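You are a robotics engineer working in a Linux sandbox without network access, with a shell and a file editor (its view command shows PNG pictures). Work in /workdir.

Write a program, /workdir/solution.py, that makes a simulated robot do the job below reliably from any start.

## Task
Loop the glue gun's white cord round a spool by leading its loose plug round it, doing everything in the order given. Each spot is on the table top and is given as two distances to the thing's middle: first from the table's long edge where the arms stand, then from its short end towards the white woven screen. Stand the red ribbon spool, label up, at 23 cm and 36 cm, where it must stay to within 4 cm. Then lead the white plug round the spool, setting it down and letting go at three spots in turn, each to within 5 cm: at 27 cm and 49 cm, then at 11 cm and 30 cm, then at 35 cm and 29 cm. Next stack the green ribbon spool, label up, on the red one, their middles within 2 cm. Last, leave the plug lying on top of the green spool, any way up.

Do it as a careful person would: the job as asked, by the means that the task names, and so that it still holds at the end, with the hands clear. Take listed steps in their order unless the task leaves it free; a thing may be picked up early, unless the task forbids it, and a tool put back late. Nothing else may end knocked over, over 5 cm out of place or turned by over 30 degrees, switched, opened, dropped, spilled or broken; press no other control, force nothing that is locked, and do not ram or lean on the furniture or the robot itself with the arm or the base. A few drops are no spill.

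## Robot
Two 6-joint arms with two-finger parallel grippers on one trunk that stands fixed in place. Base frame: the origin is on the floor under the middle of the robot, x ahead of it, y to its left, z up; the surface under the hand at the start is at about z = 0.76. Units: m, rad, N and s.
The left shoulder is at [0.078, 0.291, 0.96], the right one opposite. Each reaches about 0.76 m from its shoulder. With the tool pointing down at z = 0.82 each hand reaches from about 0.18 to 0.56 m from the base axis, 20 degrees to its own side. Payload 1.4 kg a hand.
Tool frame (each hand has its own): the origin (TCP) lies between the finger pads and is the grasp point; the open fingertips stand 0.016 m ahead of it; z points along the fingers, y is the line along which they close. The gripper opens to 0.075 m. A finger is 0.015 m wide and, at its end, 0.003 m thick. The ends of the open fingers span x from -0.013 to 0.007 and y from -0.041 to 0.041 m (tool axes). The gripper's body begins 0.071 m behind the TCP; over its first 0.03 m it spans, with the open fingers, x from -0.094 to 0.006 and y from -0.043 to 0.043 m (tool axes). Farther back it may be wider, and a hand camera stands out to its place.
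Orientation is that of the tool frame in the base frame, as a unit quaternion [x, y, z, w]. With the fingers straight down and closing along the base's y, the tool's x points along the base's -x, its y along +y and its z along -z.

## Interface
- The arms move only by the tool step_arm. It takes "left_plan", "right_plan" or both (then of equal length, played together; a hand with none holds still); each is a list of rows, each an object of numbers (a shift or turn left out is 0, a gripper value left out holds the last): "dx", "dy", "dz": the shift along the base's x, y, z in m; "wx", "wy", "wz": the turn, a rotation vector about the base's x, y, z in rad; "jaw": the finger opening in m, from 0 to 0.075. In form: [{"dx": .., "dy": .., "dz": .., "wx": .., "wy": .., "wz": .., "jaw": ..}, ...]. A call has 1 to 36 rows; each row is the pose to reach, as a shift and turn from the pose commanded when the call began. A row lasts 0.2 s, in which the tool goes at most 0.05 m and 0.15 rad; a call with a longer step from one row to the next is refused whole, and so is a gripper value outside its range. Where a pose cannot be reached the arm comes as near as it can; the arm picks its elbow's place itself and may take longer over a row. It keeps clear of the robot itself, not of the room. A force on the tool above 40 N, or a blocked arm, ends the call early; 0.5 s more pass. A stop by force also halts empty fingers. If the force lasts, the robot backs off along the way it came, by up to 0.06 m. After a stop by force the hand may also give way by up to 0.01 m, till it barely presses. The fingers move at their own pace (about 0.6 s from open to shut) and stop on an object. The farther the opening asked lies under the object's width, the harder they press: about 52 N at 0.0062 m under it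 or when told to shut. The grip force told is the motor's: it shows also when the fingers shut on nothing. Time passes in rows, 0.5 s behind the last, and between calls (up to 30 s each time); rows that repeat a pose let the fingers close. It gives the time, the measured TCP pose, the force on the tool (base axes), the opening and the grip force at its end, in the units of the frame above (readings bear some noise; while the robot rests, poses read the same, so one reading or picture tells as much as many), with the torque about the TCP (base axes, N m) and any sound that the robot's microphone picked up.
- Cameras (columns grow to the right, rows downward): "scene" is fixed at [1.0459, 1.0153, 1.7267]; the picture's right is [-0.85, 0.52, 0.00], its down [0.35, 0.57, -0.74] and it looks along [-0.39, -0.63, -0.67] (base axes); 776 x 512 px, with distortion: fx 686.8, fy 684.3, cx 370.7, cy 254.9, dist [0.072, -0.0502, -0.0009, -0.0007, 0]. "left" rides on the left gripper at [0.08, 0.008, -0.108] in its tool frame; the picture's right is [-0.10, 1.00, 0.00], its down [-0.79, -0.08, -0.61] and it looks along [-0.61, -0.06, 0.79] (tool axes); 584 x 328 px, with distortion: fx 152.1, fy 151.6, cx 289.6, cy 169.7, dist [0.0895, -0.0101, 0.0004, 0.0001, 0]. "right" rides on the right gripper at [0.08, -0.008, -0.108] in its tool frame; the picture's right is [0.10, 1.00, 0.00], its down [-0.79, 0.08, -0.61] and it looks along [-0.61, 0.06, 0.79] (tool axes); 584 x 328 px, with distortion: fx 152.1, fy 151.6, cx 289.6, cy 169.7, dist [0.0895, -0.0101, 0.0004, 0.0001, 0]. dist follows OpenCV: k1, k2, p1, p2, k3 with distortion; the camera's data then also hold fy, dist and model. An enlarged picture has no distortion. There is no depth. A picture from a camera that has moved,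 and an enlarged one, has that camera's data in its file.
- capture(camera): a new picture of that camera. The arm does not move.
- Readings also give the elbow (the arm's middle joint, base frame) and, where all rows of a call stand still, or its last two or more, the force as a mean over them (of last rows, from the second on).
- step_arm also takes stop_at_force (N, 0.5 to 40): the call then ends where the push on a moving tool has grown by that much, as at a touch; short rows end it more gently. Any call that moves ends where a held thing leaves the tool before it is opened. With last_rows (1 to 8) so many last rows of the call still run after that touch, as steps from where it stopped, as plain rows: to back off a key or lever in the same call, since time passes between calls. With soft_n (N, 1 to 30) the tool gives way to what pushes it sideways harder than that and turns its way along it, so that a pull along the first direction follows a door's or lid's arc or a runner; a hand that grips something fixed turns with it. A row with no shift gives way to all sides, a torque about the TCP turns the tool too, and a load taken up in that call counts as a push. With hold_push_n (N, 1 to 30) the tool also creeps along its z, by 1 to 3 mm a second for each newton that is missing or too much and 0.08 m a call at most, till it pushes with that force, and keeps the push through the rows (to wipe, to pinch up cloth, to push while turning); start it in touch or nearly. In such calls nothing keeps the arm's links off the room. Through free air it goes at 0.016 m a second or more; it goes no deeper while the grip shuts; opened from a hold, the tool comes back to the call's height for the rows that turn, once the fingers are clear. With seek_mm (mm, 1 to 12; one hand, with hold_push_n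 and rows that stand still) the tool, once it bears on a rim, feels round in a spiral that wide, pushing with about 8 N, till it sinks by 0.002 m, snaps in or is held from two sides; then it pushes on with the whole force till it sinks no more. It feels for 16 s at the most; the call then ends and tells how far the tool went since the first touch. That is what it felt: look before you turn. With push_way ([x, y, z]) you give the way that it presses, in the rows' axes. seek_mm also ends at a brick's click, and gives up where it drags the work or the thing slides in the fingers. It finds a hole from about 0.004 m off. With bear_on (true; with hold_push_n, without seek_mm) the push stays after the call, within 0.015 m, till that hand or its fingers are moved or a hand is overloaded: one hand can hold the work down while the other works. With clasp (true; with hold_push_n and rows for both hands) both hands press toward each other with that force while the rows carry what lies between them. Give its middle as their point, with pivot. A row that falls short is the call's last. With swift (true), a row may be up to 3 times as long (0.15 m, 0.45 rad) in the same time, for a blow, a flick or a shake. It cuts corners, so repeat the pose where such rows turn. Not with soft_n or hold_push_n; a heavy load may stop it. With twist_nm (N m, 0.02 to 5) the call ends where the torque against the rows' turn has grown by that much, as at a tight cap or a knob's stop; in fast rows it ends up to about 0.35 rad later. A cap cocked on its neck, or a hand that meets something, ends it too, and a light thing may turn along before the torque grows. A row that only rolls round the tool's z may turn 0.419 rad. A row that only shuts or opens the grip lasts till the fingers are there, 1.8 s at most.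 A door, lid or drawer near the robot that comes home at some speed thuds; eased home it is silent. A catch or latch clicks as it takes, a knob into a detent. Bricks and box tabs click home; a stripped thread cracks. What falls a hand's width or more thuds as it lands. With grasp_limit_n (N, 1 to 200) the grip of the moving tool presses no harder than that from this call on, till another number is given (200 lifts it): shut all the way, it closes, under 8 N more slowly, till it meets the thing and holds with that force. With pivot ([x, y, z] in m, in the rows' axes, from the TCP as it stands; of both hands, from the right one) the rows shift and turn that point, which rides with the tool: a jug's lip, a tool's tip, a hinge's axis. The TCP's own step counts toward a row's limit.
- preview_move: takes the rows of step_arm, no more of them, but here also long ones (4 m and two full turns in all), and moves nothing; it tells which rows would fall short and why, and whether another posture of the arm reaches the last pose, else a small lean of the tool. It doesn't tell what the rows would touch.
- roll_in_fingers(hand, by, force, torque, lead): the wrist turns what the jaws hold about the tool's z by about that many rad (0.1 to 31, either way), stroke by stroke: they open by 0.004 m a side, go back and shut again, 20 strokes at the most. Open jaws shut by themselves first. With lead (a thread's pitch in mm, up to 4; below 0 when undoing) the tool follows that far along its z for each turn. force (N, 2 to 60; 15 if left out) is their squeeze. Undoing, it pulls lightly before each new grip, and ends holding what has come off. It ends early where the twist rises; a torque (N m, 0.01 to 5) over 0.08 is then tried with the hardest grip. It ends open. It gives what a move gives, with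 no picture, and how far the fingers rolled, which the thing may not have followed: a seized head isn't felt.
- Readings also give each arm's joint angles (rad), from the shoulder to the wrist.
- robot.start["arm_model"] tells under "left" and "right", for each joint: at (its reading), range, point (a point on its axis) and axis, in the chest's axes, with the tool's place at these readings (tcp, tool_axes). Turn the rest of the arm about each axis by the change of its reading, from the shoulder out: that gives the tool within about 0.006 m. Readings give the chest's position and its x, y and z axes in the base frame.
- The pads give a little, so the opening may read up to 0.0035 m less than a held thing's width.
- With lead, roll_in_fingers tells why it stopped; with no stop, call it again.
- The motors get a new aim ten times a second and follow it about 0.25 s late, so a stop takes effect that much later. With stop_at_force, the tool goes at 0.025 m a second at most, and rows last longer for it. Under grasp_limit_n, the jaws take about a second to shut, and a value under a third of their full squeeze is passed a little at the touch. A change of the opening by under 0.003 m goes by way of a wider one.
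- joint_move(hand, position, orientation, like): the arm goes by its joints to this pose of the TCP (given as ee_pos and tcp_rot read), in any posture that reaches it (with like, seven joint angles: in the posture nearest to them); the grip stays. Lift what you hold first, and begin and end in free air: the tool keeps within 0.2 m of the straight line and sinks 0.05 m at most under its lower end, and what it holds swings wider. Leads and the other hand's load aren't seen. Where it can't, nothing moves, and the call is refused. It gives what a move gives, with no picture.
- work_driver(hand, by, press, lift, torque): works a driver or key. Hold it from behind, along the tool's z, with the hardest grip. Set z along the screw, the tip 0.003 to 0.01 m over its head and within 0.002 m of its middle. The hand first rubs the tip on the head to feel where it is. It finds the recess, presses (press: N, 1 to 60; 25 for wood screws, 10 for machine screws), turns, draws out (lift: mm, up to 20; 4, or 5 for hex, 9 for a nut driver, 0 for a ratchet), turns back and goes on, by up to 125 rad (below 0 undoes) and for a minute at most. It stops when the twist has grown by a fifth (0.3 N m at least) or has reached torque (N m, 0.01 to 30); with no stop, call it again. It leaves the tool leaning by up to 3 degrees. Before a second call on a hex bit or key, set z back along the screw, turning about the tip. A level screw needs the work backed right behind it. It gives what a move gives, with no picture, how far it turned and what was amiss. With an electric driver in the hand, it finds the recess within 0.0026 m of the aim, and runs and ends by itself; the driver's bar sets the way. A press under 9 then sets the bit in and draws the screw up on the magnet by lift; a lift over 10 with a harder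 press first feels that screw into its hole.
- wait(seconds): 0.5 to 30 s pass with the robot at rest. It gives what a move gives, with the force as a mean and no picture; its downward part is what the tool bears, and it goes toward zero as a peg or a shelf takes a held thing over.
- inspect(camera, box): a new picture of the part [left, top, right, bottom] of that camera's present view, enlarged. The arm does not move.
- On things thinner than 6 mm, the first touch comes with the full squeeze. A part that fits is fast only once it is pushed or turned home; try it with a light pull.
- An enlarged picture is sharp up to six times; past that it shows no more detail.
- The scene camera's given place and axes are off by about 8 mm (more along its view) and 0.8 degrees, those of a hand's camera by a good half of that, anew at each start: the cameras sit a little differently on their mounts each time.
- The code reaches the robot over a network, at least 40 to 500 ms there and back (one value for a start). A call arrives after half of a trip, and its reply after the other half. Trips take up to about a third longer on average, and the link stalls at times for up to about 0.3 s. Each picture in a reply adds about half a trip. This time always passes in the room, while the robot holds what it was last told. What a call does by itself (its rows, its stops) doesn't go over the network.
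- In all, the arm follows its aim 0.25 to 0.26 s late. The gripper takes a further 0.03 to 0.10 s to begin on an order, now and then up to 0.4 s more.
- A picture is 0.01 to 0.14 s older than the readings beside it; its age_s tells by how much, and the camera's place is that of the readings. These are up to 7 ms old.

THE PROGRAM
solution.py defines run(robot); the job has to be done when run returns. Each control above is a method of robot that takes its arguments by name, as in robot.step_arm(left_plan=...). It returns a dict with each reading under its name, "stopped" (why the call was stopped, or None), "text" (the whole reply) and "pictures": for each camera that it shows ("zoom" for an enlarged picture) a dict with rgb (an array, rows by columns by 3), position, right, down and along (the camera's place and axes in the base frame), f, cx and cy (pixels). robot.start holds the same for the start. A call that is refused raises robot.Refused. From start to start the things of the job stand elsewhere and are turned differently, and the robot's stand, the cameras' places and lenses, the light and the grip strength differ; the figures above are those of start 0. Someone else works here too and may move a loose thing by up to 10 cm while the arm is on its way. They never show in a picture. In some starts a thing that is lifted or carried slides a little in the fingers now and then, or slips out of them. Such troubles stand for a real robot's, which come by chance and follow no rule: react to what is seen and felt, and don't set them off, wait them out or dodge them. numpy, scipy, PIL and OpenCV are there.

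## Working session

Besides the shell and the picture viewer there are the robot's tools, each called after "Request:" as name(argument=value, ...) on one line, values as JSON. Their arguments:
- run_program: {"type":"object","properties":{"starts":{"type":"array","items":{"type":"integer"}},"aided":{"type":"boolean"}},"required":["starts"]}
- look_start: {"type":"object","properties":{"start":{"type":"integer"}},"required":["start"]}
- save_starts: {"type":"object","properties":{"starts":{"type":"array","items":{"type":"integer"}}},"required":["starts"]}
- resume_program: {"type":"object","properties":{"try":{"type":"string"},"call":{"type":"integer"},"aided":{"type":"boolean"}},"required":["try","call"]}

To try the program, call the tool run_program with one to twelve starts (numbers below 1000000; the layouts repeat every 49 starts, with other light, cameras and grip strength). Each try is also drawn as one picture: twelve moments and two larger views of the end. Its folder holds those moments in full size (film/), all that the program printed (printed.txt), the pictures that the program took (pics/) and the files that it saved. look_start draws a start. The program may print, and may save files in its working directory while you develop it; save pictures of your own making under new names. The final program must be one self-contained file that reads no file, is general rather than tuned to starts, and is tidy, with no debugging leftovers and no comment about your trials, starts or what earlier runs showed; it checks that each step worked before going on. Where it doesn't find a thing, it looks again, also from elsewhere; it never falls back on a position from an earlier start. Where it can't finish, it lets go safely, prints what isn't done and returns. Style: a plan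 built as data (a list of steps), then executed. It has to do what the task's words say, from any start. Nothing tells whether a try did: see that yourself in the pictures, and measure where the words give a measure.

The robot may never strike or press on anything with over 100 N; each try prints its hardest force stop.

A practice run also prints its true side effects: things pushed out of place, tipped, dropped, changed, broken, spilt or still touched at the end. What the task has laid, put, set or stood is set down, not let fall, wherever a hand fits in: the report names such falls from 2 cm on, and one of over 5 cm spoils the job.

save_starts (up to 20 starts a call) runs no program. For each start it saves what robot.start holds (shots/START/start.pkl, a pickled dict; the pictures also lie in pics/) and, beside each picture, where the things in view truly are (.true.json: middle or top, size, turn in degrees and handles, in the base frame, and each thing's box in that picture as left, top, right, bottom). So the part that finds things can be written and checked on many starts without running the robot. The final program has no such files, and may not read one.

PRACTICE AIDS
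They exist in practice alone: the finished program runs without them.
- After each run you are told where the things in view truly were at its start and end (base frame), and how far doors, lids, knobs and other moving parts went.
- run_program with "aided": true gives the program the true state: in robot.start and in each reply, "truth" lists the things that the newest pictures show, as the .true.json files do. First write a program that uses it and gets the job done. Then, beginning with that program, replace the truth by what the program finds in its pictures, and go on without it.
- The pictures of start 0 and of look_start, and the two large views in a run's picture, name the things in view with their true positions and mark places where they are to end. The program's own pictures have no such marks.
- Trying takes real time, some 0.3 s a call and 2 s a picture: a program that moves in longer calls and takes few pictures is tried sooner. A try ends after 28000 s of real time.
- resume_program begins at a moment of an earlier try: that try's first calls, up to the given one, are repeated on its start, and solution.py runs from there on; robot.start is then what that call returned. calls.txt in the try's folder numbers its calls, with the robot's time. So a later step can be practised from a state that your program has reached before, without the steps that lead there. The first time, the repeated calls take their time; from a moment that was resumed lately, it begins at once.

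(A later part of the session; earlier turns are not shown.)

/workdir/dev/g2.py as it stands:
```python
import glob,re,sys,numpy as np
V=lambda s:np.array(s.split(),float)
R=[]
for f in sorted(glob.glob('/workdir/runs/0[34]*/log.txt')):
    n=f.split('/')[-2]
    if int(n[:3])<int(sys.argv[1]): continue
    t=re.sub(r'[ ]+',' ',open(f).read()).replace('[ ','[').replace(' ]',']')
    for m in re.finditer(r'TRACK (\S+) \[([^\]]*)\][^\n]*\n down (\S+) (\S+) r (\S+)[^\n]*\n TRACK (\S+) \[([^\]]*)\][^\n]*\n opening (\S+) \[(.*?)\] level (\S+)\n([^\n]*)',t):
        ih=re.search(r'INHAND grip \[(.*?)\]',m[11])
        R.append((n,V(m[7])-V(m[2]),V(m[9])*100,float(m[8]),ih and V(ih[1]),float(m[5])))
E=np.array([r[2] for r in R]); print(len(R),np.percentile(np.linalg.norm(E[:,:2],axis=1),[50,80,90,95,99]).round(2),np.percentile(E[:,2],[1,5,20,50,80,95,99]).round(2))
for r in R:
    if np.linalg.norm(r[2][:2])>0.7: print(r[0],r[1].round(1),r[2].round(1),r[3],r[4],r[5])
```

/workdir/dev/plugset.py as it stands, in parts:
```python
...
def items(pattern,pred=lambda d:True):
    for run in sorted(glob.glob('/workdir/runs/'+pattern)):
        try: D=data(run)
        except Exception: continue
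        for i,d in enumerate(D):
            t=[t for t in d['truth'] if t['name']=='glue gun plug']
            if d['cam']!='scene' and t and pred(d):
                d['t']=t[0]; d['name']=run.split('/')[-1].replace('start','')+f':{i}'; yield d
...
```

Request:
run_program(starts=[820019,820020,820022,820023,820024,820026,820028,820030,820031,820034,820035,820036], aided=true)

```text
start 820019: the program ran to its end; ended at 727 s after 374 calls; force stops 0; side effects: none; picture: runs/049_start820019/film.png
truly, at the start (base frame, m): ribbon spool middle [0.446, -0.085, 0.777], turned 168.0 degrees; craft table far end top [0.55, 0.23, 0.76], turned 0.0 degrees; glue gun plug middle [0.58, -0.019, 0.78], turned -122.0 degrees; craft table top [0.66, -0.5, 0.76], turned 0.0 degrees; ribbon spool middle [0.296, -0.237, 0.777], turned -157.0 degrees; small wooden block middle [0.33, -0.33, 0.765], turned 0.0 degrees; small wooden block middle [0.41, -0.33, 0.765], turned 0.0 degrees; small wooden block middle [0.25, -0.33, 0.765], turned 0.0 degrees; craft adhesive tube middle [0.52, -0.23, 0.771], turned 90.0 degrees; adhesive tube cap middle [0.582, -0.23, 0.779], turned 90.0 degrees; small wooden block middle [0.45, -0.41, 0.765], turned 0.0 degrees; wooden plaque middle [0.55, -0.33, 0.767], turned 0.0 degrees; candle holder middle [0.318, -0.506, 0.822], turned 0.0 degrees; round glass plate middle [0.32, -0.51, 0.762], turned 0.0 degrees; square base board middle [0.545, -0.47, 0.766], turned 0.0 degrees; wooden slat middle [0.723, -0.13, 0.773], turned 90.0 degrees
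truly, at the end (base frame, m): ribbon spool middle [0.421, 0.105, 0.777], turned -173.0 degrees; craft table far end top [0.55, 0.23, 0.76], turned 0.0 degrees; glue gun plug middle [0.428, 0.109, 0.844], turned -126.0 degrees; craft table top [0.66, -0.5, 0.76], turned 0.0 degrees; ribbon spool middle [0.426, 0.103, 0.811], turned -109.0 degrees; candle holder middle [0.318, -0.506, 0.822], turned 0.0 degrees; round glass plate middle [0.32, -0.51, 0.762], turned 0.0 degrees; small wooden block middle [0.25, -0.33, 0.765], turned 0.0 degrees; small wooden block middle [0.33, -0.33, 0.765], turned 0.0 degrees; small wooden block middle [0.41, -0.33, 0.765], turned 0.0 degrees; small wooden block middle [0.45, -0.41, 0.765], turned 0.0 degrees; square base board middle [0.545, -0.47, 0.766], turned 0.0 degrees; wooden slat middle [0.237, -0.82, 0.773], turned 90.0 degrees; wooden plaque middle [0.55, -0.33, 0.767], turned 0.0 degrees; wooden slat middle [0.286, -0.82, 0.773], turned 90.0 degrees; wooden slat middle [0.337, -0.82, 0.773], turned 90.0 degrees
truly, parts that move: glue gun stand turns from 0 (shut) to 120 (open) degrees: -0 at the start, -0 to -0 on the way, -0 at the end; glue gun trigger turns from 0 (shut) to 20 (open) degrees: -0 at the start, -0 to -0 on the way, -0 at the end; loaded glue stick slides from 0 (shut) to 134 (open) mm: 0 at the start, 0 to 0 on the way, 0 at the end

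start 820020: the program ran to its end; ended at 796 s after 397 calls; force stops 0; side effects: none; picture: runs/049_start820020/film.png
truly, at the start (base frame, m): ribbon spool middle [0.528, -0.106, 0.777], turned 61.0 degrees; craft table far end top [0.55, 0.18, 0.76], turned 0.0 degrees; glue gun plug middle [0.612, -0.088, 0.78], turned 106.0 degrees; craft table top [0.66, -0.55, 0.76], turned 0.0 degrees; ribbon spool middle [0.371, -0.269, 0.777], turned 106.0 degrees; small wooden block middle [0.33, -0.38, 0.765], turned 0.0 degrees; craft adhesive tube middle [0.52, -0.28, 0.771], turned 90.0 degrees; small wooden block middle [0.41, -0.38, 0.765], turned 0.0 degrees; small wooden block middle [0.25, -0.38, 0.765], turned 0.0 degrees; adhesive tube cap middle [0.582, -0.28, 0.779], turned 90.0 degrees; wooden plaque middle [0.55, -0.38, 0.767], turned 0.0 degrees; small wooden block middle [0.45, -0.46, 0.765], turned 0.0 degrees; candle holder middle [0.318, -0.556, 0.822], turned 0.0 degrees; round glass plate middle [0.32, -0.56, 0.762], turned 0.0 degrees; wooden slat middle [0.723, -0.18, 0.773], turned 90.0 degrees; square base board middle [0.545, -0.52, 0.766], turned 0.0 degrees
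truly, at the end (base frame, m): ribbon spool middle [0.428, 0.036, 0.777], turned 80.0 degrees; craft table far end top [0.55, 0.18, 0.76], turned 0.0 degrees; glue gun plug middle [0.431, 0.041, 0.846], turned 96.0 degrees; craft table top [0.66, -0.55, 0.76], turned 0.0 degrees; ribbon spool middle [0.431, 0.038, 0.811], turned 137.0 degrees; candle holder middle [0.318, -0.556, 0.822], turned 0.0 degrees; small wooden block middle [0.25, -0.38, 0.765], turned 0.0 degrees; small wooden block middle [0.33, -0.38, 0.765], turned 0.0 degrees; round glass plate middle [0.32, -0.56, 0.762], turned 0.0 degrees; small wooden block middle [0.41, -0.38, 0.765], turned 0.0 degrees; small wooden block middle [0.45, -0.46, 0.765], turned 0.0 degrees; square base board middle [0.545, -0.52, 0.766], turned 0.0 degrees; wooden plaque middle [0.55, -0.38, 0.767], turned 0.0 degrees; craft adhesive tube middle [0.52, -0.28, 0.771], turned 90.0 degrees; front screen wing middle [-0.006, 0.762, 0.847], turned to 0.0 degrees (shut 0.0, open 80.0)
truly, parts that move: front screen wing turns from 0 (shut) to 80 (open) degrees: 0 at the start, 0 to 0 on the way, 0 at the end; loaded glue stick slides from 0 (shut) to 134 (open) mm: 0 at the start, 0 to 0 on the way, 0 at the end; glue gun stand turns from 0 (shut) to 120 (open) degrees: -0 at the start, -0 to -0 on the way, -0 at the end; glue gun trigger turns from 0 (shut) to 20 (open) degrees: -0 at the start, -0 to -0 on the way, -0 at the end

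start 820022: the program ran to its end; ended at 666 s after 395 calls; force stops 0; side effects: none; picture: runs/049_start820022/film.png
truly, at the start (base frame, m): ribbon spool middle [0.546, -0.04, 0.777], turned -23.0 degrees; craft table far end top [0.55, 0.28, 0.76], turned 0.0 degrees; glue gun plug middle [0.634, -0.006, 0.78], turned -10.0 degrees; craft table top [0.66, -0.45, 0.76], turned 0.0 degrees; ribbon spool middle [0.311, -0.154, 0.777], turned 115.0 degrees; small wooden block middle [0.33, -0.28, 0.765], turned 0.0 degrees; small wooden block middle [0.25, -0.28, 0.765], turned 0.0 degrees; small wooden block middle [0.41, -0.28, 0.765], turned 0.0 degrees; craft adhesive tube middle [0.52, -0.18, 0.771], turned 90.0 degrees; adhesive tube cap middle [0.582, -0.18, 0.779], turned 90.0 degrees; small wooden block middle [0.45, -0.36, 0.765], turned 0.0 degrees; candle holder middle [0.318, -0.456, 0.822], turned 0.0 degrees; wooden plaque middle [0.55, -0.28, 0.767], turned 0.0 degrees; round glass plate middle [0.32, -0.46, 0.762], turned 0.0 degrees; square base board middle [0.545, -0.42, 0.766], turned 0.0 degrees
truly, at the end (base frame, m): ribbon spool middle [0.428, 0.152, 0.777], turned -3.0 degrees; craft table far end top [0.55, 0.28, 0.76], turned 0.0 degrees; glue gun plug middle [0.438, 0.157, 0.842], turned -41.0 degrees; craft table top [0.66, -0.45, 0.76], turned 0.0 degrees; ribbon spool middle [0.429, 0.149, 0.811], turned 149.0 degrees; candle holder middle [0.318, -0.456, 0.822], turned 0.0 degrees; round glass plate middle [0.32, -0.46, 0.762], turned 0.0 degrees; small wooden block middle [0.25, -0.28, 0.765], turned 0.0 degrees; small wooden block middle [0.33, -0.28, 0.765], turned 0.0 degrees; small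 wooden block middle [0.45, -0.36, 0.765], turned 0.0 degrees; small wooden block middle [0.41, -0.28, 0.765], turned 0.0 degrees; wooden slat middle [0.237, -0.77, 0.773], turned 90.0 degrees; wooden slat middle [0.286, -0.77, 0.773], turned 90.0 degrees; square base board middle [0.545, -0.42, 0.766], turned 0.0 degrees; wooden slat middle [0.337, -0.77, 0.773], turned 90.0 degrees; paint brush middle [0.562, -0.55, 0.767], turned -17.0 degrees
truly, parts that move: glue gun stand turns from 0 (shut) to 120 (open) degrees: -0 at the start, -0 to -0 on the way, -0 at the end; glue gun trigger turns from 0 (shut) to 20 (open) degrees: -0 at the start, -0 to -0 on the way, -0 at the end; loaded glue stick slides from 0 (shut) to 134 (open) mm: 0 at the start, 0 to 0 on the way, 0 at the end; glue gun switch slides from 0 (shut) to 9 (open) mm: 9 at the start, 9 to 9 on the way, 9 at the end

start 820023: the program ran to its end; ended at 700 s after 403 calls; force stops 0; side effects: none; picture: runs/049_start820023/film.png
truly, at the start (base frame, m): ribbon spool middle [0.467, 0.01, 0.777], turned -27.0 degrees; craft table far end top [0.55, 0.28, 0.76], turned 0.0 degrees; glue gun plug middle [0.58, 0.034, 0.78], turned -15.0 degrees; craft table top [0.66, -0.45, 0.76], turned 0.0 degrees; ribbon spool middle [0.354, -0.201, 0.777], turned 146.0 degrees; small wooden block middle [0.25, -0.28, 0.765], turned 0.0 degrees; small wooden block middle [0.33, -0.28, 0.765], turned 0.0 degrees; small wooden block middle [0.41, -0.28, 0.765], turned 0.0 degrees; craft adhesive tube middle [0.52, -0.18, 0.771], turned 90.0 degrees; adhesive tube cap middle [0.582, -0.18, 0.779], turned 90.0 degrees; small wooden block middle [0.45, -0.36, 0.765], turned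 0.0 degrees; wooden plaque middle [0.55, -0.28, 0.767], turned 0.0 degrees; candle holder middle [0.318, -0.456, 0.822], turned 0.0 degrees
truly, at the end (base frame, m): ribbon spool middle [0.43, 0.152, 0.777], turned -15.0 degrees; craft table far end top [0.55, 0.28, 0.76], turned 0.0 degrees; glue gun plug middle [0.424, 0.147, 0.845], turned -38.0 degrees; craft table top [0.66, -0.45, 0.76], turned 0.0 degrees; ribbon spool middle [0.433, 0.151, 0.811], turned -169.0 degrees; candle holder middle [0.318, -0.456, 0.822], turned 0.0 degrees; round glass plate middle [0.32, -0.46, 0.762], turned 0.0 degrees; small wooden block middle [0.25, -0.28, 0.765], turned 0.0 degrees; small wooden block middle [0.33, -0.28, 0.765], turned 0.0 degrees; small wooden block middle [0.45, -0.36, 0.765], turned 0.0 degrees; small wooden block middle [0.41, -0.28, 0.765], turned 0.0 degrees; wooden slat middle [0.237, -0.77, 0.773], turned 90.0 degrees; wooden slat middle [0.286, -0.77, 0.773], turned 90.0 degrees; wooden slat middle [0.337, -0.77, 0.773], turned 90.0 degrees; square base board middle [0.545, -0.42, 0.766], turned 0.0 degrees; paint brush middle [0.562, -0.55, 0.767], turned -17.0 degrees
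truly, parts that move: glue gun stand turns from 0 (shut) to 120 (open) degrees: -0 at the start, -0 to -0 on the way, -0 at the end; glue gun trigger turns from 0 (shut) to 20 (open) degrees: -0 at the start, -0 to -0 on the way, -0 at the end; loaded glue stick slides from 0 (shut) to 134 (open) mm: 0 at the start, 0 to 0 on the way, 0 at the end; glue gun switch slides from 0 (shut) to 9 (open) mm: 9 at the start, 9 to 9 on the way, 9 at the end

start 820024: the program ran to its end; ended at 627 s after 376 calls; force stops 0; side effects: none; picture: runs/049_start820024/film.png
truly, at the start (base frame, m): ribbon spool middle [0.449, -0.139, 0.777], turned 150.0 degrees; craft table far end top [0.5, 0.18, 0.76], turned 0.0 degrees; glue gun plug middle [0.514, -0.052, 0.78], turned 66.0 degrees; craft table top [0.61, -0.55, 0.76], turned 0.0 degrees; ribbon spool middle [0.268, -0.265, 0.777], turned 106.0 degrees; craft adhesive tube middle [0.47, -0.28, 0.771], turned 90.0 degrees; small wooden block middle [0.28, -0.38, 0.765], turned 0.0 degrees; small wooden block middle [0.36, -0.38, 0.765], turned 0.0 degrees; small wooden block middle [0.2, -0.38, 0.765], turned 0.0 degrees; adhesive tube cap middle [0.532, -0.28, 0.779], turned 90.0 degrees; wooden plaque middle [0.5, -0.38, 0.767], turned 0.0 degrees; small wooden block middle [0.4, -0.46, 0.765], turned 0.0 degrees; candle holder middle [0.268, -0.556, 0.822], turned 0.0 degrees; wooden slat middle [0.673, -0.18, 0.773], turned 90.0 degrees
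truly, at the end (base frame, m): ribbon spool middle [0.388, 0.038, 0.777], turned 173.0 degrees; craft table far end top [0.5, 0.18, 0.76], turned 0.0 degrees; glue gun plug middle [0.385, 0.037, 0.846], turned 21.0 degrees; craft table top [0.61, -0.55, 0.76], turned 0.0 degrees; ribbon spool middle [0.39, 0.037, 0.811], turned -174.0 degrees; candle holder middle [0.268, -0.556, 0.822], turned 0.0 degrees; small wooden block middle [0.2, -0.38, 0.765], turned 0.0 degrees; small wooden block middle [0.28, -0.38, 0.765], turned 0.0 degrees; round glass plate middle [0.27, -0.56, 0.762], turned 0.0 degrees; small wooden block middle [0.36, -0.38, 0.765], turned 0.0 degrees; small wooden block middle [0.4, -0.46, 0.765], turned 0.0 degrees; square base board middle [0.495, -0.52, 0.766], turned 0.0 degrees; wooden plaque middle [0.5, -0.38, 0.767], turned 0.0 degrees; craft adhesive tube middle [0.47, -0.28, 0.771], turned 90.0 degrees; adhesive tube cap middle [0.532, -0.28, 0.779], turned 90.0 degrees; paint brush middle [0.512, -0.65, 0.767], turned -17.0 degrees
truly, parts that move: front screen wing turns from 0 (shut) to 80 (open) degrees: 0 at the start, 0 to 0 on the way, 0 at the end; glue gun stand turns from 0 (shut) to 120 (open) degrees: -0 at the start, -0 to -0 on the way, -0 at the end; glue gun trigger turns from 0 (shut) to 20 (open) degrees: -0 at the start, -0 to -0 on the way, -0 at the end; loaded glue stick slides from 0 (shut) to 134 (open) mm: 0 at the start, 0 to 0 on the way, 0 at the end; glue gun switch slides from 0 (shut) to 9 (open) mm: 9 at the start, 9 to 9 on the way, 9 at the end

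start 820026: the program ran to its end; ended at 587 s after 367 calls; force stops 0; side effects: none; picture: runs/049_start820026/film.png
truly, at the start (base frame, m): ribbon spool middle [0.509, -0.083, 0.777], turned -88.0 degrees; craft table far end top [0.6, 0.18, 0.76], turned 0.0 degrees; glue gun plug middle [0.611, -0.067, 0.78], turned 5.0 degrees; craft table top [0.71, -0.55, 0.76], turned 0.0 degrees; ribbon spool middle [0.34, -0.191, 0.777], turned -47.0 degrees; small wooden block middle [0.3, -0.38, 0.765], turned 0.0 degrees; small wooden block middle [0.38, -0.38, 0.765], turned 0.0 degrees; small wooden block middle [0.46, -0.38, 0.765], turned 0.0 degrees; craft adhesive tube middle [0.57, -0.28, 0.771], turned 90.0 degrees; small wooden block middle [0.5, -0.46, 0.765], turned 0.0 degrees; candle holder middle [0.368, -0.556, 0.822], turned 0.0 degrees; adhesive tube cap middle [0.632, -0.28, 0.779], turned 90.0 degrees; wooden plaque middle [0.6, -0.38, 0.767], turned 0.0 degrees; round glass plate middle [0.37, -0.56, 0.762], turned 0.0 degrees
truly, at the end (base frame, m): ribbon spool middle [0.468, 0.048, 0.777], turned -74.0 degrees; craft table far end top [0.6, 0.18, 0.76], turned 0.0 degrees; glue gun plug middle [0.462, 0.044, 0.846], turned -28.0 degrees; craft table top [0.71, -0.55, 0.76], turned 0.0 degrees; ribbon spool middle [0.468, 0.046, 0.811], turned -18.0 degrees; candle holder middle [0.368, -0.556, 0.822], turned 0.0 degrees; small wooden block middle [0.3, -0.38, 0.765], turned 0.0 degrees; small wooden block middle [0.38, -0.38, 0.765], turned 0.0 degrees; round glass plate middle [0.37, -0.56, 0.762], turned 0.0 degrees; small wooden block middle [0.46, -0.38, 0.765], turned 0.0 degrees; small wooden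 block middle [0.5, -0.46, 0.765], turned 0.0 degrees; front screen wing middle [0.044, 0.762, 0.847], turned to 0.0 degrees (shut 0.0, open 80.0)
truly, parts that move: front screen wing turns from 0 (shut) to 80 (open) degrees: 0 at the start, 0 to 0 on the way, 0 at the end; glue gun trigger turns from 0 (shut) to 20 (open) degrees: -0 at the start, -0 to -0 on the way, -0 at the end; loaded glue stick slides from 0 (shut) to 134 (open) mm: 0 at the start, 0 to 0 on the way, 0 at the end; glue gun stand turns from 0 (shut) to 120 (open) degrees: -0 at the start, -0 to -0 on the way, -0 at the end

start 820028: the program ran to its end; ended at 606 s after 375 calls; force stops 0; side effects: none; picture: runs/049_start820028/film.png
truly, at the start (base frame, m): ribbon spool middle [0.535, -0.181, 0.777], turned 155.0 degrees; craft table far end top [0.55, 0.18, 0.76], turned 0.0 degrees; glue gun plug middle [0.6, -0.055, 0.78], turned 53.0 degrees; craft table top [0.66, -0.55, 0.76], turned 0.0 degrees; ribbon spool middle [0.257, -0.219, 0.777], turned 45.0 degrees; craft adhesive tube middle [0.52, -0.28, 0.771], turned 90.0 degrees; small wooden block middle [0.33, -0.38, 0.765], turned 0.0 degrees; small wooden block middle [0.41, -0.38, 0.765], turned 0.0 degrees; small wooden block middle [0.25, -0.38, 0.765], turned 0.0 degrees; adhesive tube cap middle [0.582, -0.28, 0.779], turned 90.0 degrees; wooden plaque middle [0.55, -0.38, 0.767], turned 0.0 degrees; small wooden block middle [0.45, -0.46, 0.765], turned 0.0 degrees; candle holder middle [0.318, -0.556, 0.822], turned 0.0 degrees; wooden slat middle [0.723, -0.18, 0.773], turned 90.0 degrees; round glass plate middle [0.32, -0.56, 0.762], turned 0.0 degrees; square base board middle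 [0.545, -0.52, 0.766], turned 0.0 degrees
truly, at the end (base frame, m): ribbon spool middle [0.429, 0.035, 0.777], turned -178.0 degrees; craft table far end top [0.55, 0.18, 0.76], turned 0.0 degrees; glue gun plug middle [0.431, 0.04, 0.846], turned 10.0 degrees; craft table top [0.66, -0.55, 0.76], turned 0.0 degrees; ribbon spool middle [0.43, 0.035, 0.811], turned 79.0 degrees; candle holder middle [0.318, -0.556, 0.822], turned 0.0 degrees; small wooden block middle [0.25, -0.38, 0.765], turned 0.0 degrees; small wooden block middle [0.33, -0.38, 0.765], turned 0.0 degrees; round glass plate middle [0.32, -0.56, 0.762], turned 0.0 degrees; small wooden block middle [0.41, -0.38, 0.765], turned 0.0 degrees; small wooden block middle [0.45, -0.46, 0.765], turned 0.0 degrees; square base board middle [0.545, -0.52, 0.766], turned 0.0 degrees; front screen wing middle [-0.006, 0.762, 0.847], turned to 0.0 degrees (shut 0.0, open 80.0); wooden plaque middle [0.55, -0.38, 0.767], turned 0.0 degrees; craft adhesive tube middle [0.52, -0.28, 0.771], turned 90.0 degrees
truly, parts that move: front screen wing turns from 0 (shut) to 80 (open) degrees: 0 at the start, 0 to 0 on the way, 0 at the end; glue gun stand turns from 0 (shut) to 120 (open) degrees: -0 at the start, -0 to -0 on the way, -0 at the end; glue gun trigger turns from 0 (shut) to 20 (open) degrees: -0 at the start, -0 to -0 on the way, -0 at the end; loaded glue stick slides from 0 (shut) to 134 (open) mm: 0 at the start, 0 to 0 on the way, 0 at the end; glue gun switch slides from 0 (shut) to 9 (open) mm: 9 at the start, 9 to 9 on the way, 9 at the end

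start 820030: the program ran to its end; ended at 861 s after 511 calls; force stops 0; side effects: none; picture: runs/049_start820030/film.png
truly, at the start (base frame, m): ribbon spool middle [0.484, -0.072, 0.777], turned 31.0 degrees; craft table far end top [0.55, 0.23, 0.76], turned 0.0 degrees; glue gun plug middle [0.658, -0.046, 0.78], turned 23.0 degrees; craft table top [0.66, -0.5, 0.76], turned 0.0 degrees; ribbon spool middle [0.316, -0.135, 0.777], turned 176.0 degrees; candle holder middle [0.318, -0.506, 0.822], turned 0.0 degrees; round glass plate middle [0.32, -0.51, 0.762], turned 0.0 degrees; small wooden block middle [0.25, -0.33, 0.765], turned 0.0 degrees; small wooden block middle [0.33, -0.33, 0.765], turned 0.0 degrees; small wooden block middle [0.45, -0.41, 0.765], turned 0.0 degrees; small wooden block middle [0.41, -0.33, 0.765], turned 0.0 degrees; square base board middle [0.545, -0.47, 0.766], turned 0.0 degrees; wooden plaque middle [0.55, -0.33, 0.767], turned 0.0 degrees; paint brush middle [0.562, -0.6, 0.767], turned -17.0 degrees; wooden slat middle [0.237, -0.82, 0.773], turned 90.0 degrees; wooden slat middle [0.286, -0.82, 0.773], turned 90.0 degrees
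truly, at the end (base frame, m): ribbon spool middle [0.43, 0.097, 0.777], turned 40.0 degrees; craft table far end top [0.55, 0.23, 0.76], turned 0.0 degrees; glue gun plug middle [0.441, 0.103, 0.843], turned 26.0 degrees; craft table top [0.66, -0.5, 0.76], turned 0.0 degrees; ribbon spool middle [0.435, 0.096, 0.811], turned -159.0 degrees; candle holder middle [0.318, -0.506, 0.822], turned 0.0 degrees; round glass plate middle [0.32, -0.51, 0.762], turned 0.0 degrees; small wooden block middle [0.25, -0.33, 0.765], turned 0.0 degrees; small wooden block middle [0.33, -0.33, 0.765], turned 0.0 degrees; small wooden block middle [0.41, -0.33, 0.765], turned 0.0 degrees; small wooden block middle [0.45, -0.41, 0.765], turned 0.0 degrees; square base board middle [0.545, -0.47, 0.766], turned 0.0 degrees; wooden plaque middle [0.55, -0.33, 0.767], turned 0.0 degrees; wooden slat middle [0.237, -0.82, 0.773], turned 90.0 degrees; wooden slat middle [0.286, -0.82, 0.773], turned 90.0 degrees; craft adhesive tube middle [0.52, -0.23, 0.771], turned 90.0 degrees
truly, parts that move: glue gun stand turns from 0 (shut) to 120 (open) degrees: -0 at the start, -0 to -0 on the way, -0 at the end; glue gun trigger turns from 0 (shut) to 20 (open) degrees: -0 at the start, -0 to -0 on the way, -0 at the end; loaded glue stick slides from 0 (shut) to 134 (open) mm: 0 at the start, 0 to 0 on the way, 0 at the end; glue gun switch slides from 0 (shut) to 9 (open) mm: 9 at the start, 9 to 9 on the way, 9 at the end

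start 820031: the program ran to its end; ended at 731 s after 437 calls; force stops 0; side effects: none; picture: runs/049_start820031/film.png
truly, at the start (base frame, m): ribbon spool middle [0.564, 0.009, 0.777], turned -67.0 degrees; craft table far end top [0.6, 0.28, 0.76], turned 0.0 degrees; glue gun plug middle [0.715, 0.026, 0.78], turned 167.0 degrees; craft table top [0.71, -0.45, 0.76], turned 0.0 degrees; ribbon spool middle [0.336, -0.073, 0.777], turned 7.0 degrees; candle holder middle [0.368, -0.456, 0.822], turned 0.0 degrees; round glass plate middle [0.37, -0.46, 0.762], turned 0.0 degrees; small wooden block middle [0.3, -0.28, 0.765], turned 0.0 degrees; small wooden block middle [0.38, -0.28, 0.765], turned 0.0 degrees; small wooden block middle [0.5, -0.36, 0.765], turned 0.0 degrees; small wooden block middle [0.46, -0.28, 0.765], turned 0.0 degrees; square base board middle [0.595, -0.42, 0.766], turned 0.0 degrees; wooden slat middle [0.287, -0.77, 0.773], turned 90.0 degrees; wooden slat middle [0.336, -0.77, 0.773], turned 90.0 degrees; wooden slat middle [0.387, -0.77, 0.773], turned 90.0 degrees; paint brush middle [0.612, -0.55, 0.767], turned -17.0 degrees
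truly, at the end (base frame, m): ribbon spool middle [0.488, 0.139, 0.777], turned -52.0 degrees; craft table far end top [0.6, 0.28, 0.76], turned 0.0 degrees; glue gun plug middle [0.48, 0.126, 0.844], turned 134.0 degrees; craft table top [0.71, -0.45, 0.76], turned 0.0 degrees; ribbon spool middle [0.493, 0.136, 0.811], turned 38.0 degrees; candle holder middle [0.368, -0.456, 0.822], turned 0.0 degrees; round glass plate middle [0.37, -0.46, 0.762], turned 0.0 degrees; small wooden block middle [0.3, -0.28, 0.765], turned 0.0 degrees; small wooden block middle [0.38, -0.28, 0.765], turned 0.0 degrees; small wooden block middle [0.46, -0.28, 0.765], turned 0.0 degrees; small wooden block middle [0.5, -0.36, 0.765], turned 0.0 degrees; wooden slat middle [0.287, -0.77, 0.773], turned 90.0 degrees; wooden slat middle [0.336, -0.77, 0.773], turned 90.0 degrees; wooden slat middle [0.387, -0.77, 0.773], turned 90.0 degrees; square base board middle [0.595, -0.42, 0.766], turned 0.0 degrees
truly, parts that move: glue gun trigger turns from 0 (shut) to 20 (open) degrees: -0 at the start, -0 to -0 on the way, -0 at the end; loaded glue stick slides from 0 (shut) to 134 (open) mm: 0 at the start, 0 to 0 on the way, 0 at the end; glue gun stand turns from 0 (shut) to 120 (open) degrees: -0 at the start, -0 to -0 on the way, -0 at the end

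start 820034: the program ran to its end; ended at 709 s after 394 calls; force stops 0; side effects: none; picture: runs/049_start820034/film.png
truly, at the start (base frame, m): ribbon spool middle [0.507, -0.085, 0.777], turned -106.0 degrees; craft table far end top [0.55, 0.23, 0.76], turned 0.0 degrees; glue gun plug middle [0.63, -0.003, 0.78], turned 81.0 degrees; craft table top [0.66, -0.5, 0.76], turned 0.0 degrees; ribbon spool middle [0.274, -0.197, 0.777], turned -119.0 degrees; small wooden block middle [0.33, -0.33, 0.765], turned 0.0 degrees; small wooden block middle [0.25, -0.33, 0.765], turned 0.0 degrees; small wooden block middle [0.41, -0.33, 0.765], turned 0.0 degrees; craft adhesive tube middle [0.52, -0.23, 0.771], turned 90.0 degrees; adhesive tube cap middle [0.582, -0.23, 0.779], turned 90.0 degrees; wooden plaque middle [0.55, -0.33, 0.767], turned 0.0 degrees; small wooden block middle [0.45, -0.41, 0.765], turned 0.0 degrees; candle holder middle [0.318, -0.506, 0.822], turned 0.0 degrees; round glass plate middle [0.32, -0.51, 0.762], turned 0.0 degrees
truly, at the end (base frame, m): ribbon spool middle [0.428, 0.094, 0.777], turned -98.0 degrees; craft table far end top [0.55, 0.23, 0.76], turned 0.0 degrees; glue gun plug middle [0.438, 0.083, 0.844], turned 61.0 degrees; craft table top [0.66, -0.5, 0.76], turned 0.0 degrees; ribbon spool middle [0.431, 0.093, 0.811], turned -82.0 degrees; candle holder middle [0.318, -0.506, 0.822], turned 0.0 degrees; round glass plate middle [0.32, -0.51, 0.762], turned 0.0 degrees; small wooden block middle [0.25, -0.33, 0.765], turned 0.0 degrees; small wooden block middle [0.33, -0.33, 0.765], turned 0.0 degrees; small wooden block middle [0.41, -0.33, 0.765], turned 0.0 degrees; small wooden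 block middle [0.45, -0.41, 0.765], turned 0.0 degrees; square base board middle [0.545, -0.47, 0.766], turned 0.0 degrees; wooden plaque middle [0.55, -0.33, 0.767], turned 0.0 degrees; wooden slat middle [0.237, -0.82, 0.773], turned 90.0 degrees; craft adhesive tube middle [0.52, -0.23, 0.771], turned 90.0 degrees; wooden slat middle [0.286, -0.82, 0.773], turned 90.0 degrees
truly, parts that move: glue gun stand turns from 0 (shut) to 120 (open) degrees: -0 at the start, -0 to -0 on the way, -0 at the end; glue gun trigger turns from 0 (shut) to 20 (open) degrees: -0 at the start, -0 to -0 on the way, -0 at the end; loaded glue stick slides from 0 (shut) to 134 (open) mm: 0 at the start, 0 to 0 on the way, 0 at the end

start 820035: the program ran to its end; ended at 652 s after 366 calls; force stops 0; side effects: none; picture: runs/049_start820035/film.png
truly, at the start (base frame, m): ribbon spool middle [0.466, -0.052, 0.777], turned 116.0 degrees; craft table far end top [0.55, 0.23, 0.76], turned 0.0 degrees; glue gun plug middle [0.624, -0.013, 0.78], turned -138.0 degrees; craft table top [0.66, -0.5, 0.76], turned 0.0 degrees; ribbon spool middle [0.321, -0.136, 0.777], turned 153.0 degrees; small wooden block middle [0.33, -0.33, 0.765], turned 0.0 degrees; small wooden block middle [0.25, -0.33, 0.765], turned 0.0 degrees; small wooden block middle [0.41, -0.33, 0.765], turned 0.0 degrees; craft adhesive tube middle [0.52, -0.23, 0.771], turned 90.0 degrees; adhesive tube cap middle [0.582, -0.23, 0.779], turned 90.0 degrees; small wooden block middle [0.45, -0.41, 0.765], turned 0.0 degrees; wooden plaque middle [0.55, -0.33, 0.767], turned 0.0 degrees; candle holder middle [0.318, -0.506, 0.822], turned 0.0 degrees; round glass plate middle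 [0.32, -0.51, 0.762], turned 0.0 degrees
truly, at the end (base frame, m): ribbon spool middle [0.433, 0.075, 0.777], turned 127.0 degrees; craft table far end top [0.55, 0.23, 0.76], turned 0.0 degrees; glue gun plug middle [0.429, 0.075, 0.845], turned -131.0 degrees; craft table top [0.66, -0.5, 0.76], turned 0.0 degrees; ribbon spool middle [0.434, 0.073, 0.811], turned 180.0 degrees; candle holder middle [0.318, -0.506, 0.822], turned 0.0 degrees; small wooden block middle [0.25, -0.33, 0.765], turned 0.0 degrees; round glass plate middle [0.32, -0.51, 0.762], turned 0.0 degrees; small wooden block middle [0.33, -0.33, 0.765], turned 0.0 degrees; small wooden block middle [0.41, -0.33, 0.765], turned 0.0 degrees; small wooden block middle [0.45, -0.41, 0.765], turned 0.0 degrees; square base board middle [0.545, -0.47, 0.766], turned 0.0 degrees; wooden plaque middle [0.55, -0.33, 0.767], turned 0.0 degrees; craft adhesive tube middle [0.52, -0.23, 0.771], turned 90.0 degrees; wooden slat middle [0.237, -0.82, 0.773], turned 90.0 degrees; wooden slat middle [0.286, -0.82, 0.773], turned 90.0 degrees
truly, parts that move: front screen wing turns from 0 (shut) to 80 (open) degrees: 0 at the start, 0 to 0 on the way, 0 at the end; glue gun stand turns from 0 (shut) to 120 (open) degrees: -0 at the start, -0 to -0 on the way, -0 at the end; glue gun trigger turns from 0 (shut) to 20 (open) degrees: -0 at the start, -0 to -0 on the way, -0 at the end; loaded glue stick slides from 0 (shut) to 134 (open) mm: 0 at the start, 0 to 0 on the way, 0 at the end; glue gun switch slides from 0 (shut) to 9 (open) mm: 9 at the start, 9 to 9 on the way, 9 at the end

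start 820036: the program ran to its end; ended at 737 s after 364 calls; force stops 0; side effects: none; picture: runs/049_start820036/film.png
truly, at the start (base frame, m): ribbon spool middle [0.504, -0.05, 0.777], turned 53.0 degrees; craft table far end top [0.55, 0.23, 0.76], turned 0.0 degrees; glue gun plug middle [0.595, -0.018, 0.78], turned -50.0 degrees; craft table top [0.66, -0.5, 0.76], turned 0.0 degrees; ribbon spool middle [0.293, -0.094, 0.777], turned -22.0 degrees; small wooden block middle [0.33, -0.33, 0.765], turned 0.0 degrees; small wooden block middle [0.25, -0.33, 0.765], turned 0.0 degrees; small wooden block middle [0.41, -0.33, 0.765], turned 0.0 degrees; craft adhesive tube middle [0.52, -0.23, 0.771], turned 90.0 degrees; adhesive tube cap middle [0.582, -0.23, 0.779], turned 90.0 degrees; small wooden block middle [0.45, -0.41, 0.765], turned 0.0 degrees; wooden plaque middle [0.55, -0.33, 0.767], turned 0.0 degrees; candle holder middle [0.318, -0.506, 0.822], turned 0.0 degrees; round glass plate middle [0.32, -0.51, 0.762], turned 0.0 degrees
truly, at the end (base frame, m): ribbon spool middle [0.431, 0.089, 0.777], turned 66.0 degrees; craft table far end top [0.55, 0.23, 0.76], turned 0.0 degrees; glue gun plug middle [0.443, 0.091, 0.844], turned -57.0 degrees; craft table top [0.66, -0.5, 0.76], turned 0.0 degrees; ribbon spool middle [0.433, 0.088, 0.811], turned 49.0 degrees; candle holder middle [0.318, -0.506, 0.822], turned 0.0 degrees; round glass plate middle [0.32, -0.51, 0.762], turned 0.0 degrees; small wooden block middle [0.25, -0.33, 0.765], turned 0.0 degrees; small wooden block middle [0.33, -0.33, 0.765], turned 0.0 degrees; small wooden block middle [0.41, -0.33, 0.765], turned 0.0 degrees; small wooden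 block middle [0.45, -0.41, 0.765], turned 0.0 degrees; square base board middle [0.545, -0.47, 0.766], turned 0.0 degrees; wooden plaque middle [0.55, -0.33, 0.767], turned 0.0 degrees; wooden slat middle [0.237, -0.82, 0.773], turned 90.0 degrees; craft adhesive tube middle [0.52, -0.23, 0.771], turned 90.0 degrees; wooden slat middle [0.286, -0.82, 0.773], turned 90.0 degrees
truly, parts that move: glue gun stand turns from 0 (shut) to 120 (open) degrees: -0 at the start, -0 to -0 on the way, -0 at the end; glue gun trigger turns from 0 (shut) to 20 (open) degrees: -0 at the start, -0 to -0 on the way, -0 at the end; loaded glue stick slides from 0 (shut) to 134 (open) mm: 0 at the start, 0 to 0 on the way, 0 at the end; glue gun switch slides from 0 (shut) to 9 (open) mm: 9 at the start, 9 to 9 on the way, 9 at the end; front screen wing turns from 0 (shut) to 80 (open) degrees: 0 at the start, 0 to 0 on the way, 0 at the end
```

```bash
cd /workdir; cat > dev/sp.py <<'E'
import glob,re,sys,numpy as np
G={'s1':(4,-13),'s2':(-12,6),'s3':(12,7)}
for f in sorted(glob.glob('/workdir/runs/'+sys.argv[1]+'/log.txt')):
    t=re.sub(r'[ ]+',' ',open(f).read()).replace('[ ','[').replace(' ]',']')
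    n=f.split('/')[-2]; out=[]
    for k,g in G.items():
        m=re.search(r'\n'+k+r' plug \[(.*?)\]',t); out.append('%.1f'%np.linalg.norm(np.array(m[1].split(),float)[:2]-g) if m else '-')
    print(n,int(n.split('start')[1])%49,*out,'grips',len(re.findall(r'opening .* level',t)),'empty',len(re.findall(r'opening 0.0[01]\d* .* level',t)),'stops',t.count('STOP'),'body',t.count("robot's body"),'lays',t.count('on top?'))
E
python3 dev/sp.py '049*'; python3 dev/g2.py 49; python3 dev/lay5.py '049*'
```

```text
049_start820019 4 2.5 2.2 1.3 grips 4 empty 0 stops 0 body 0 lays 1
049_start820020 5 2.9 0.4 1.4 grips 4 empty 0 stops 0 body 19 lays 1
049_start820022 7 2.2 1.3 1.2 grips 4 empty 0 stops 1 body 0 lays 1
049_start820023 8 1.2 1.9 1.7 grips 4 empty 0 stops 0 body 0 lays 1
049_start820024 9 0.1 1.0 1.3 grips 4 empty 0 stops 0 body 1 lays 1
049_start820026 11 1.4 1.5 1.1 grips 4 empty 0 stops 0 body 0 lays 1
049_start820028 13 1.4 1.6 0.8 grips 4 empty 0 stops 0 body 0 lays 1
049_start820030 15 2.3 0.9 1.0 grips 8 empty 0 stops 0 body 0 lays 2
049_start820031 16 2.1 1.3 0.5 grips 5 empty 0 stops 0 body 0 lays 1
049_start820034 19 1.6 2.4 0.4 grips 4 empty 0 stops 0 body 0 lays 1
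049_start820035 20 3.6 1.1 1.0 grips 4 empty 0 stops 0 body 0 lays 1
049_start820036 21 2.2 0.8 1.1 grips 4 empty 0 stops 0 body 0 lays 1
51 [0.12 0.18 0.25 0.26 0.39] [-0.79 -0.4  -0.18 -0.04  0.13  0.29  0.35]
 4 049_820019 y -45 p/r   6/   6 t  6 op30 held [-1.6  0.5] -> -31/   3 t 39 dy   9 rest [-0.3  0.6] 8.4 
 5 049_820020 y-180 p/r   6/  -3 t  3 op30 held [ 0.6 -0.3] ->  27/  -1 t 27 dy   6 rest [-0.0 -0.3] 8.6 
 7 049_820022 y  45 p/r -12/ -17 t 18 op30 held [-0.7  0.3] -> -47/  -5 t 50 dy   4 rest [ 1.2 -0.1] 8.2 
 8 049_820023 y  50 p/r  -8/ -30 t 15 op31 held [-2.1  0.6] -> -37/  -1 t 33 dy   2 rest [-0.8  0.4] 8.5 
 9 049_820024 y 115 p/r   4/  -1 t  3 op30 held [ 0.0  0.5] -> -41/  27 t 47 dy  -4 rest [ 0.3  0.4] 8.6 
11 049_820026 y  64 p/r  -8/  -5 t 10 op29 held [-1.2  0.7] -> -40/   9 t 36 dy  -2 rest [-0.4  0.5] 8.6 
13 049_820028 y 112 p/r  -2/   3 t  2 op30 held [-0.6  0.7] -> -42/  32 t 49 dy -12 rest [ 0.4 -0.3] 8.6 
15 049_820030 y 133 p/r  -8/   5 t  7 op30 held [ 0.8  0.1] -> -65/  16 t 67 dy -29 rest [ 2.4  0.1] 8.7 !
16 049_820031 y-129 p/r -25/  16 t 25 op30 held [ 0.7 -0.4] -> -56/   5 t 62 dy  -7 rest [ 1.6 -0.4] 8.4 
19 049_820034 y 148 p/r   6/  -1 t  2 op29 held [ 0.1  0.4] ->  37/   3 t 40 dy   3 rest [-1.1  0.5] 8.4 
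20 049_820035 y -50 p/r  -7/   1 t  7 op29 held [-1.4 -0.5] -> -33/  -2 t 36 dy   9 rest [-0.5 -0.3] 8.5 
21 049_820036 y  14 p/r  -1/  -2 t  3 op30 held [-1.2  0.3] -> -47/  -5 t 49 dy  19 rest [ 1.0  0.0] 8.4 
```

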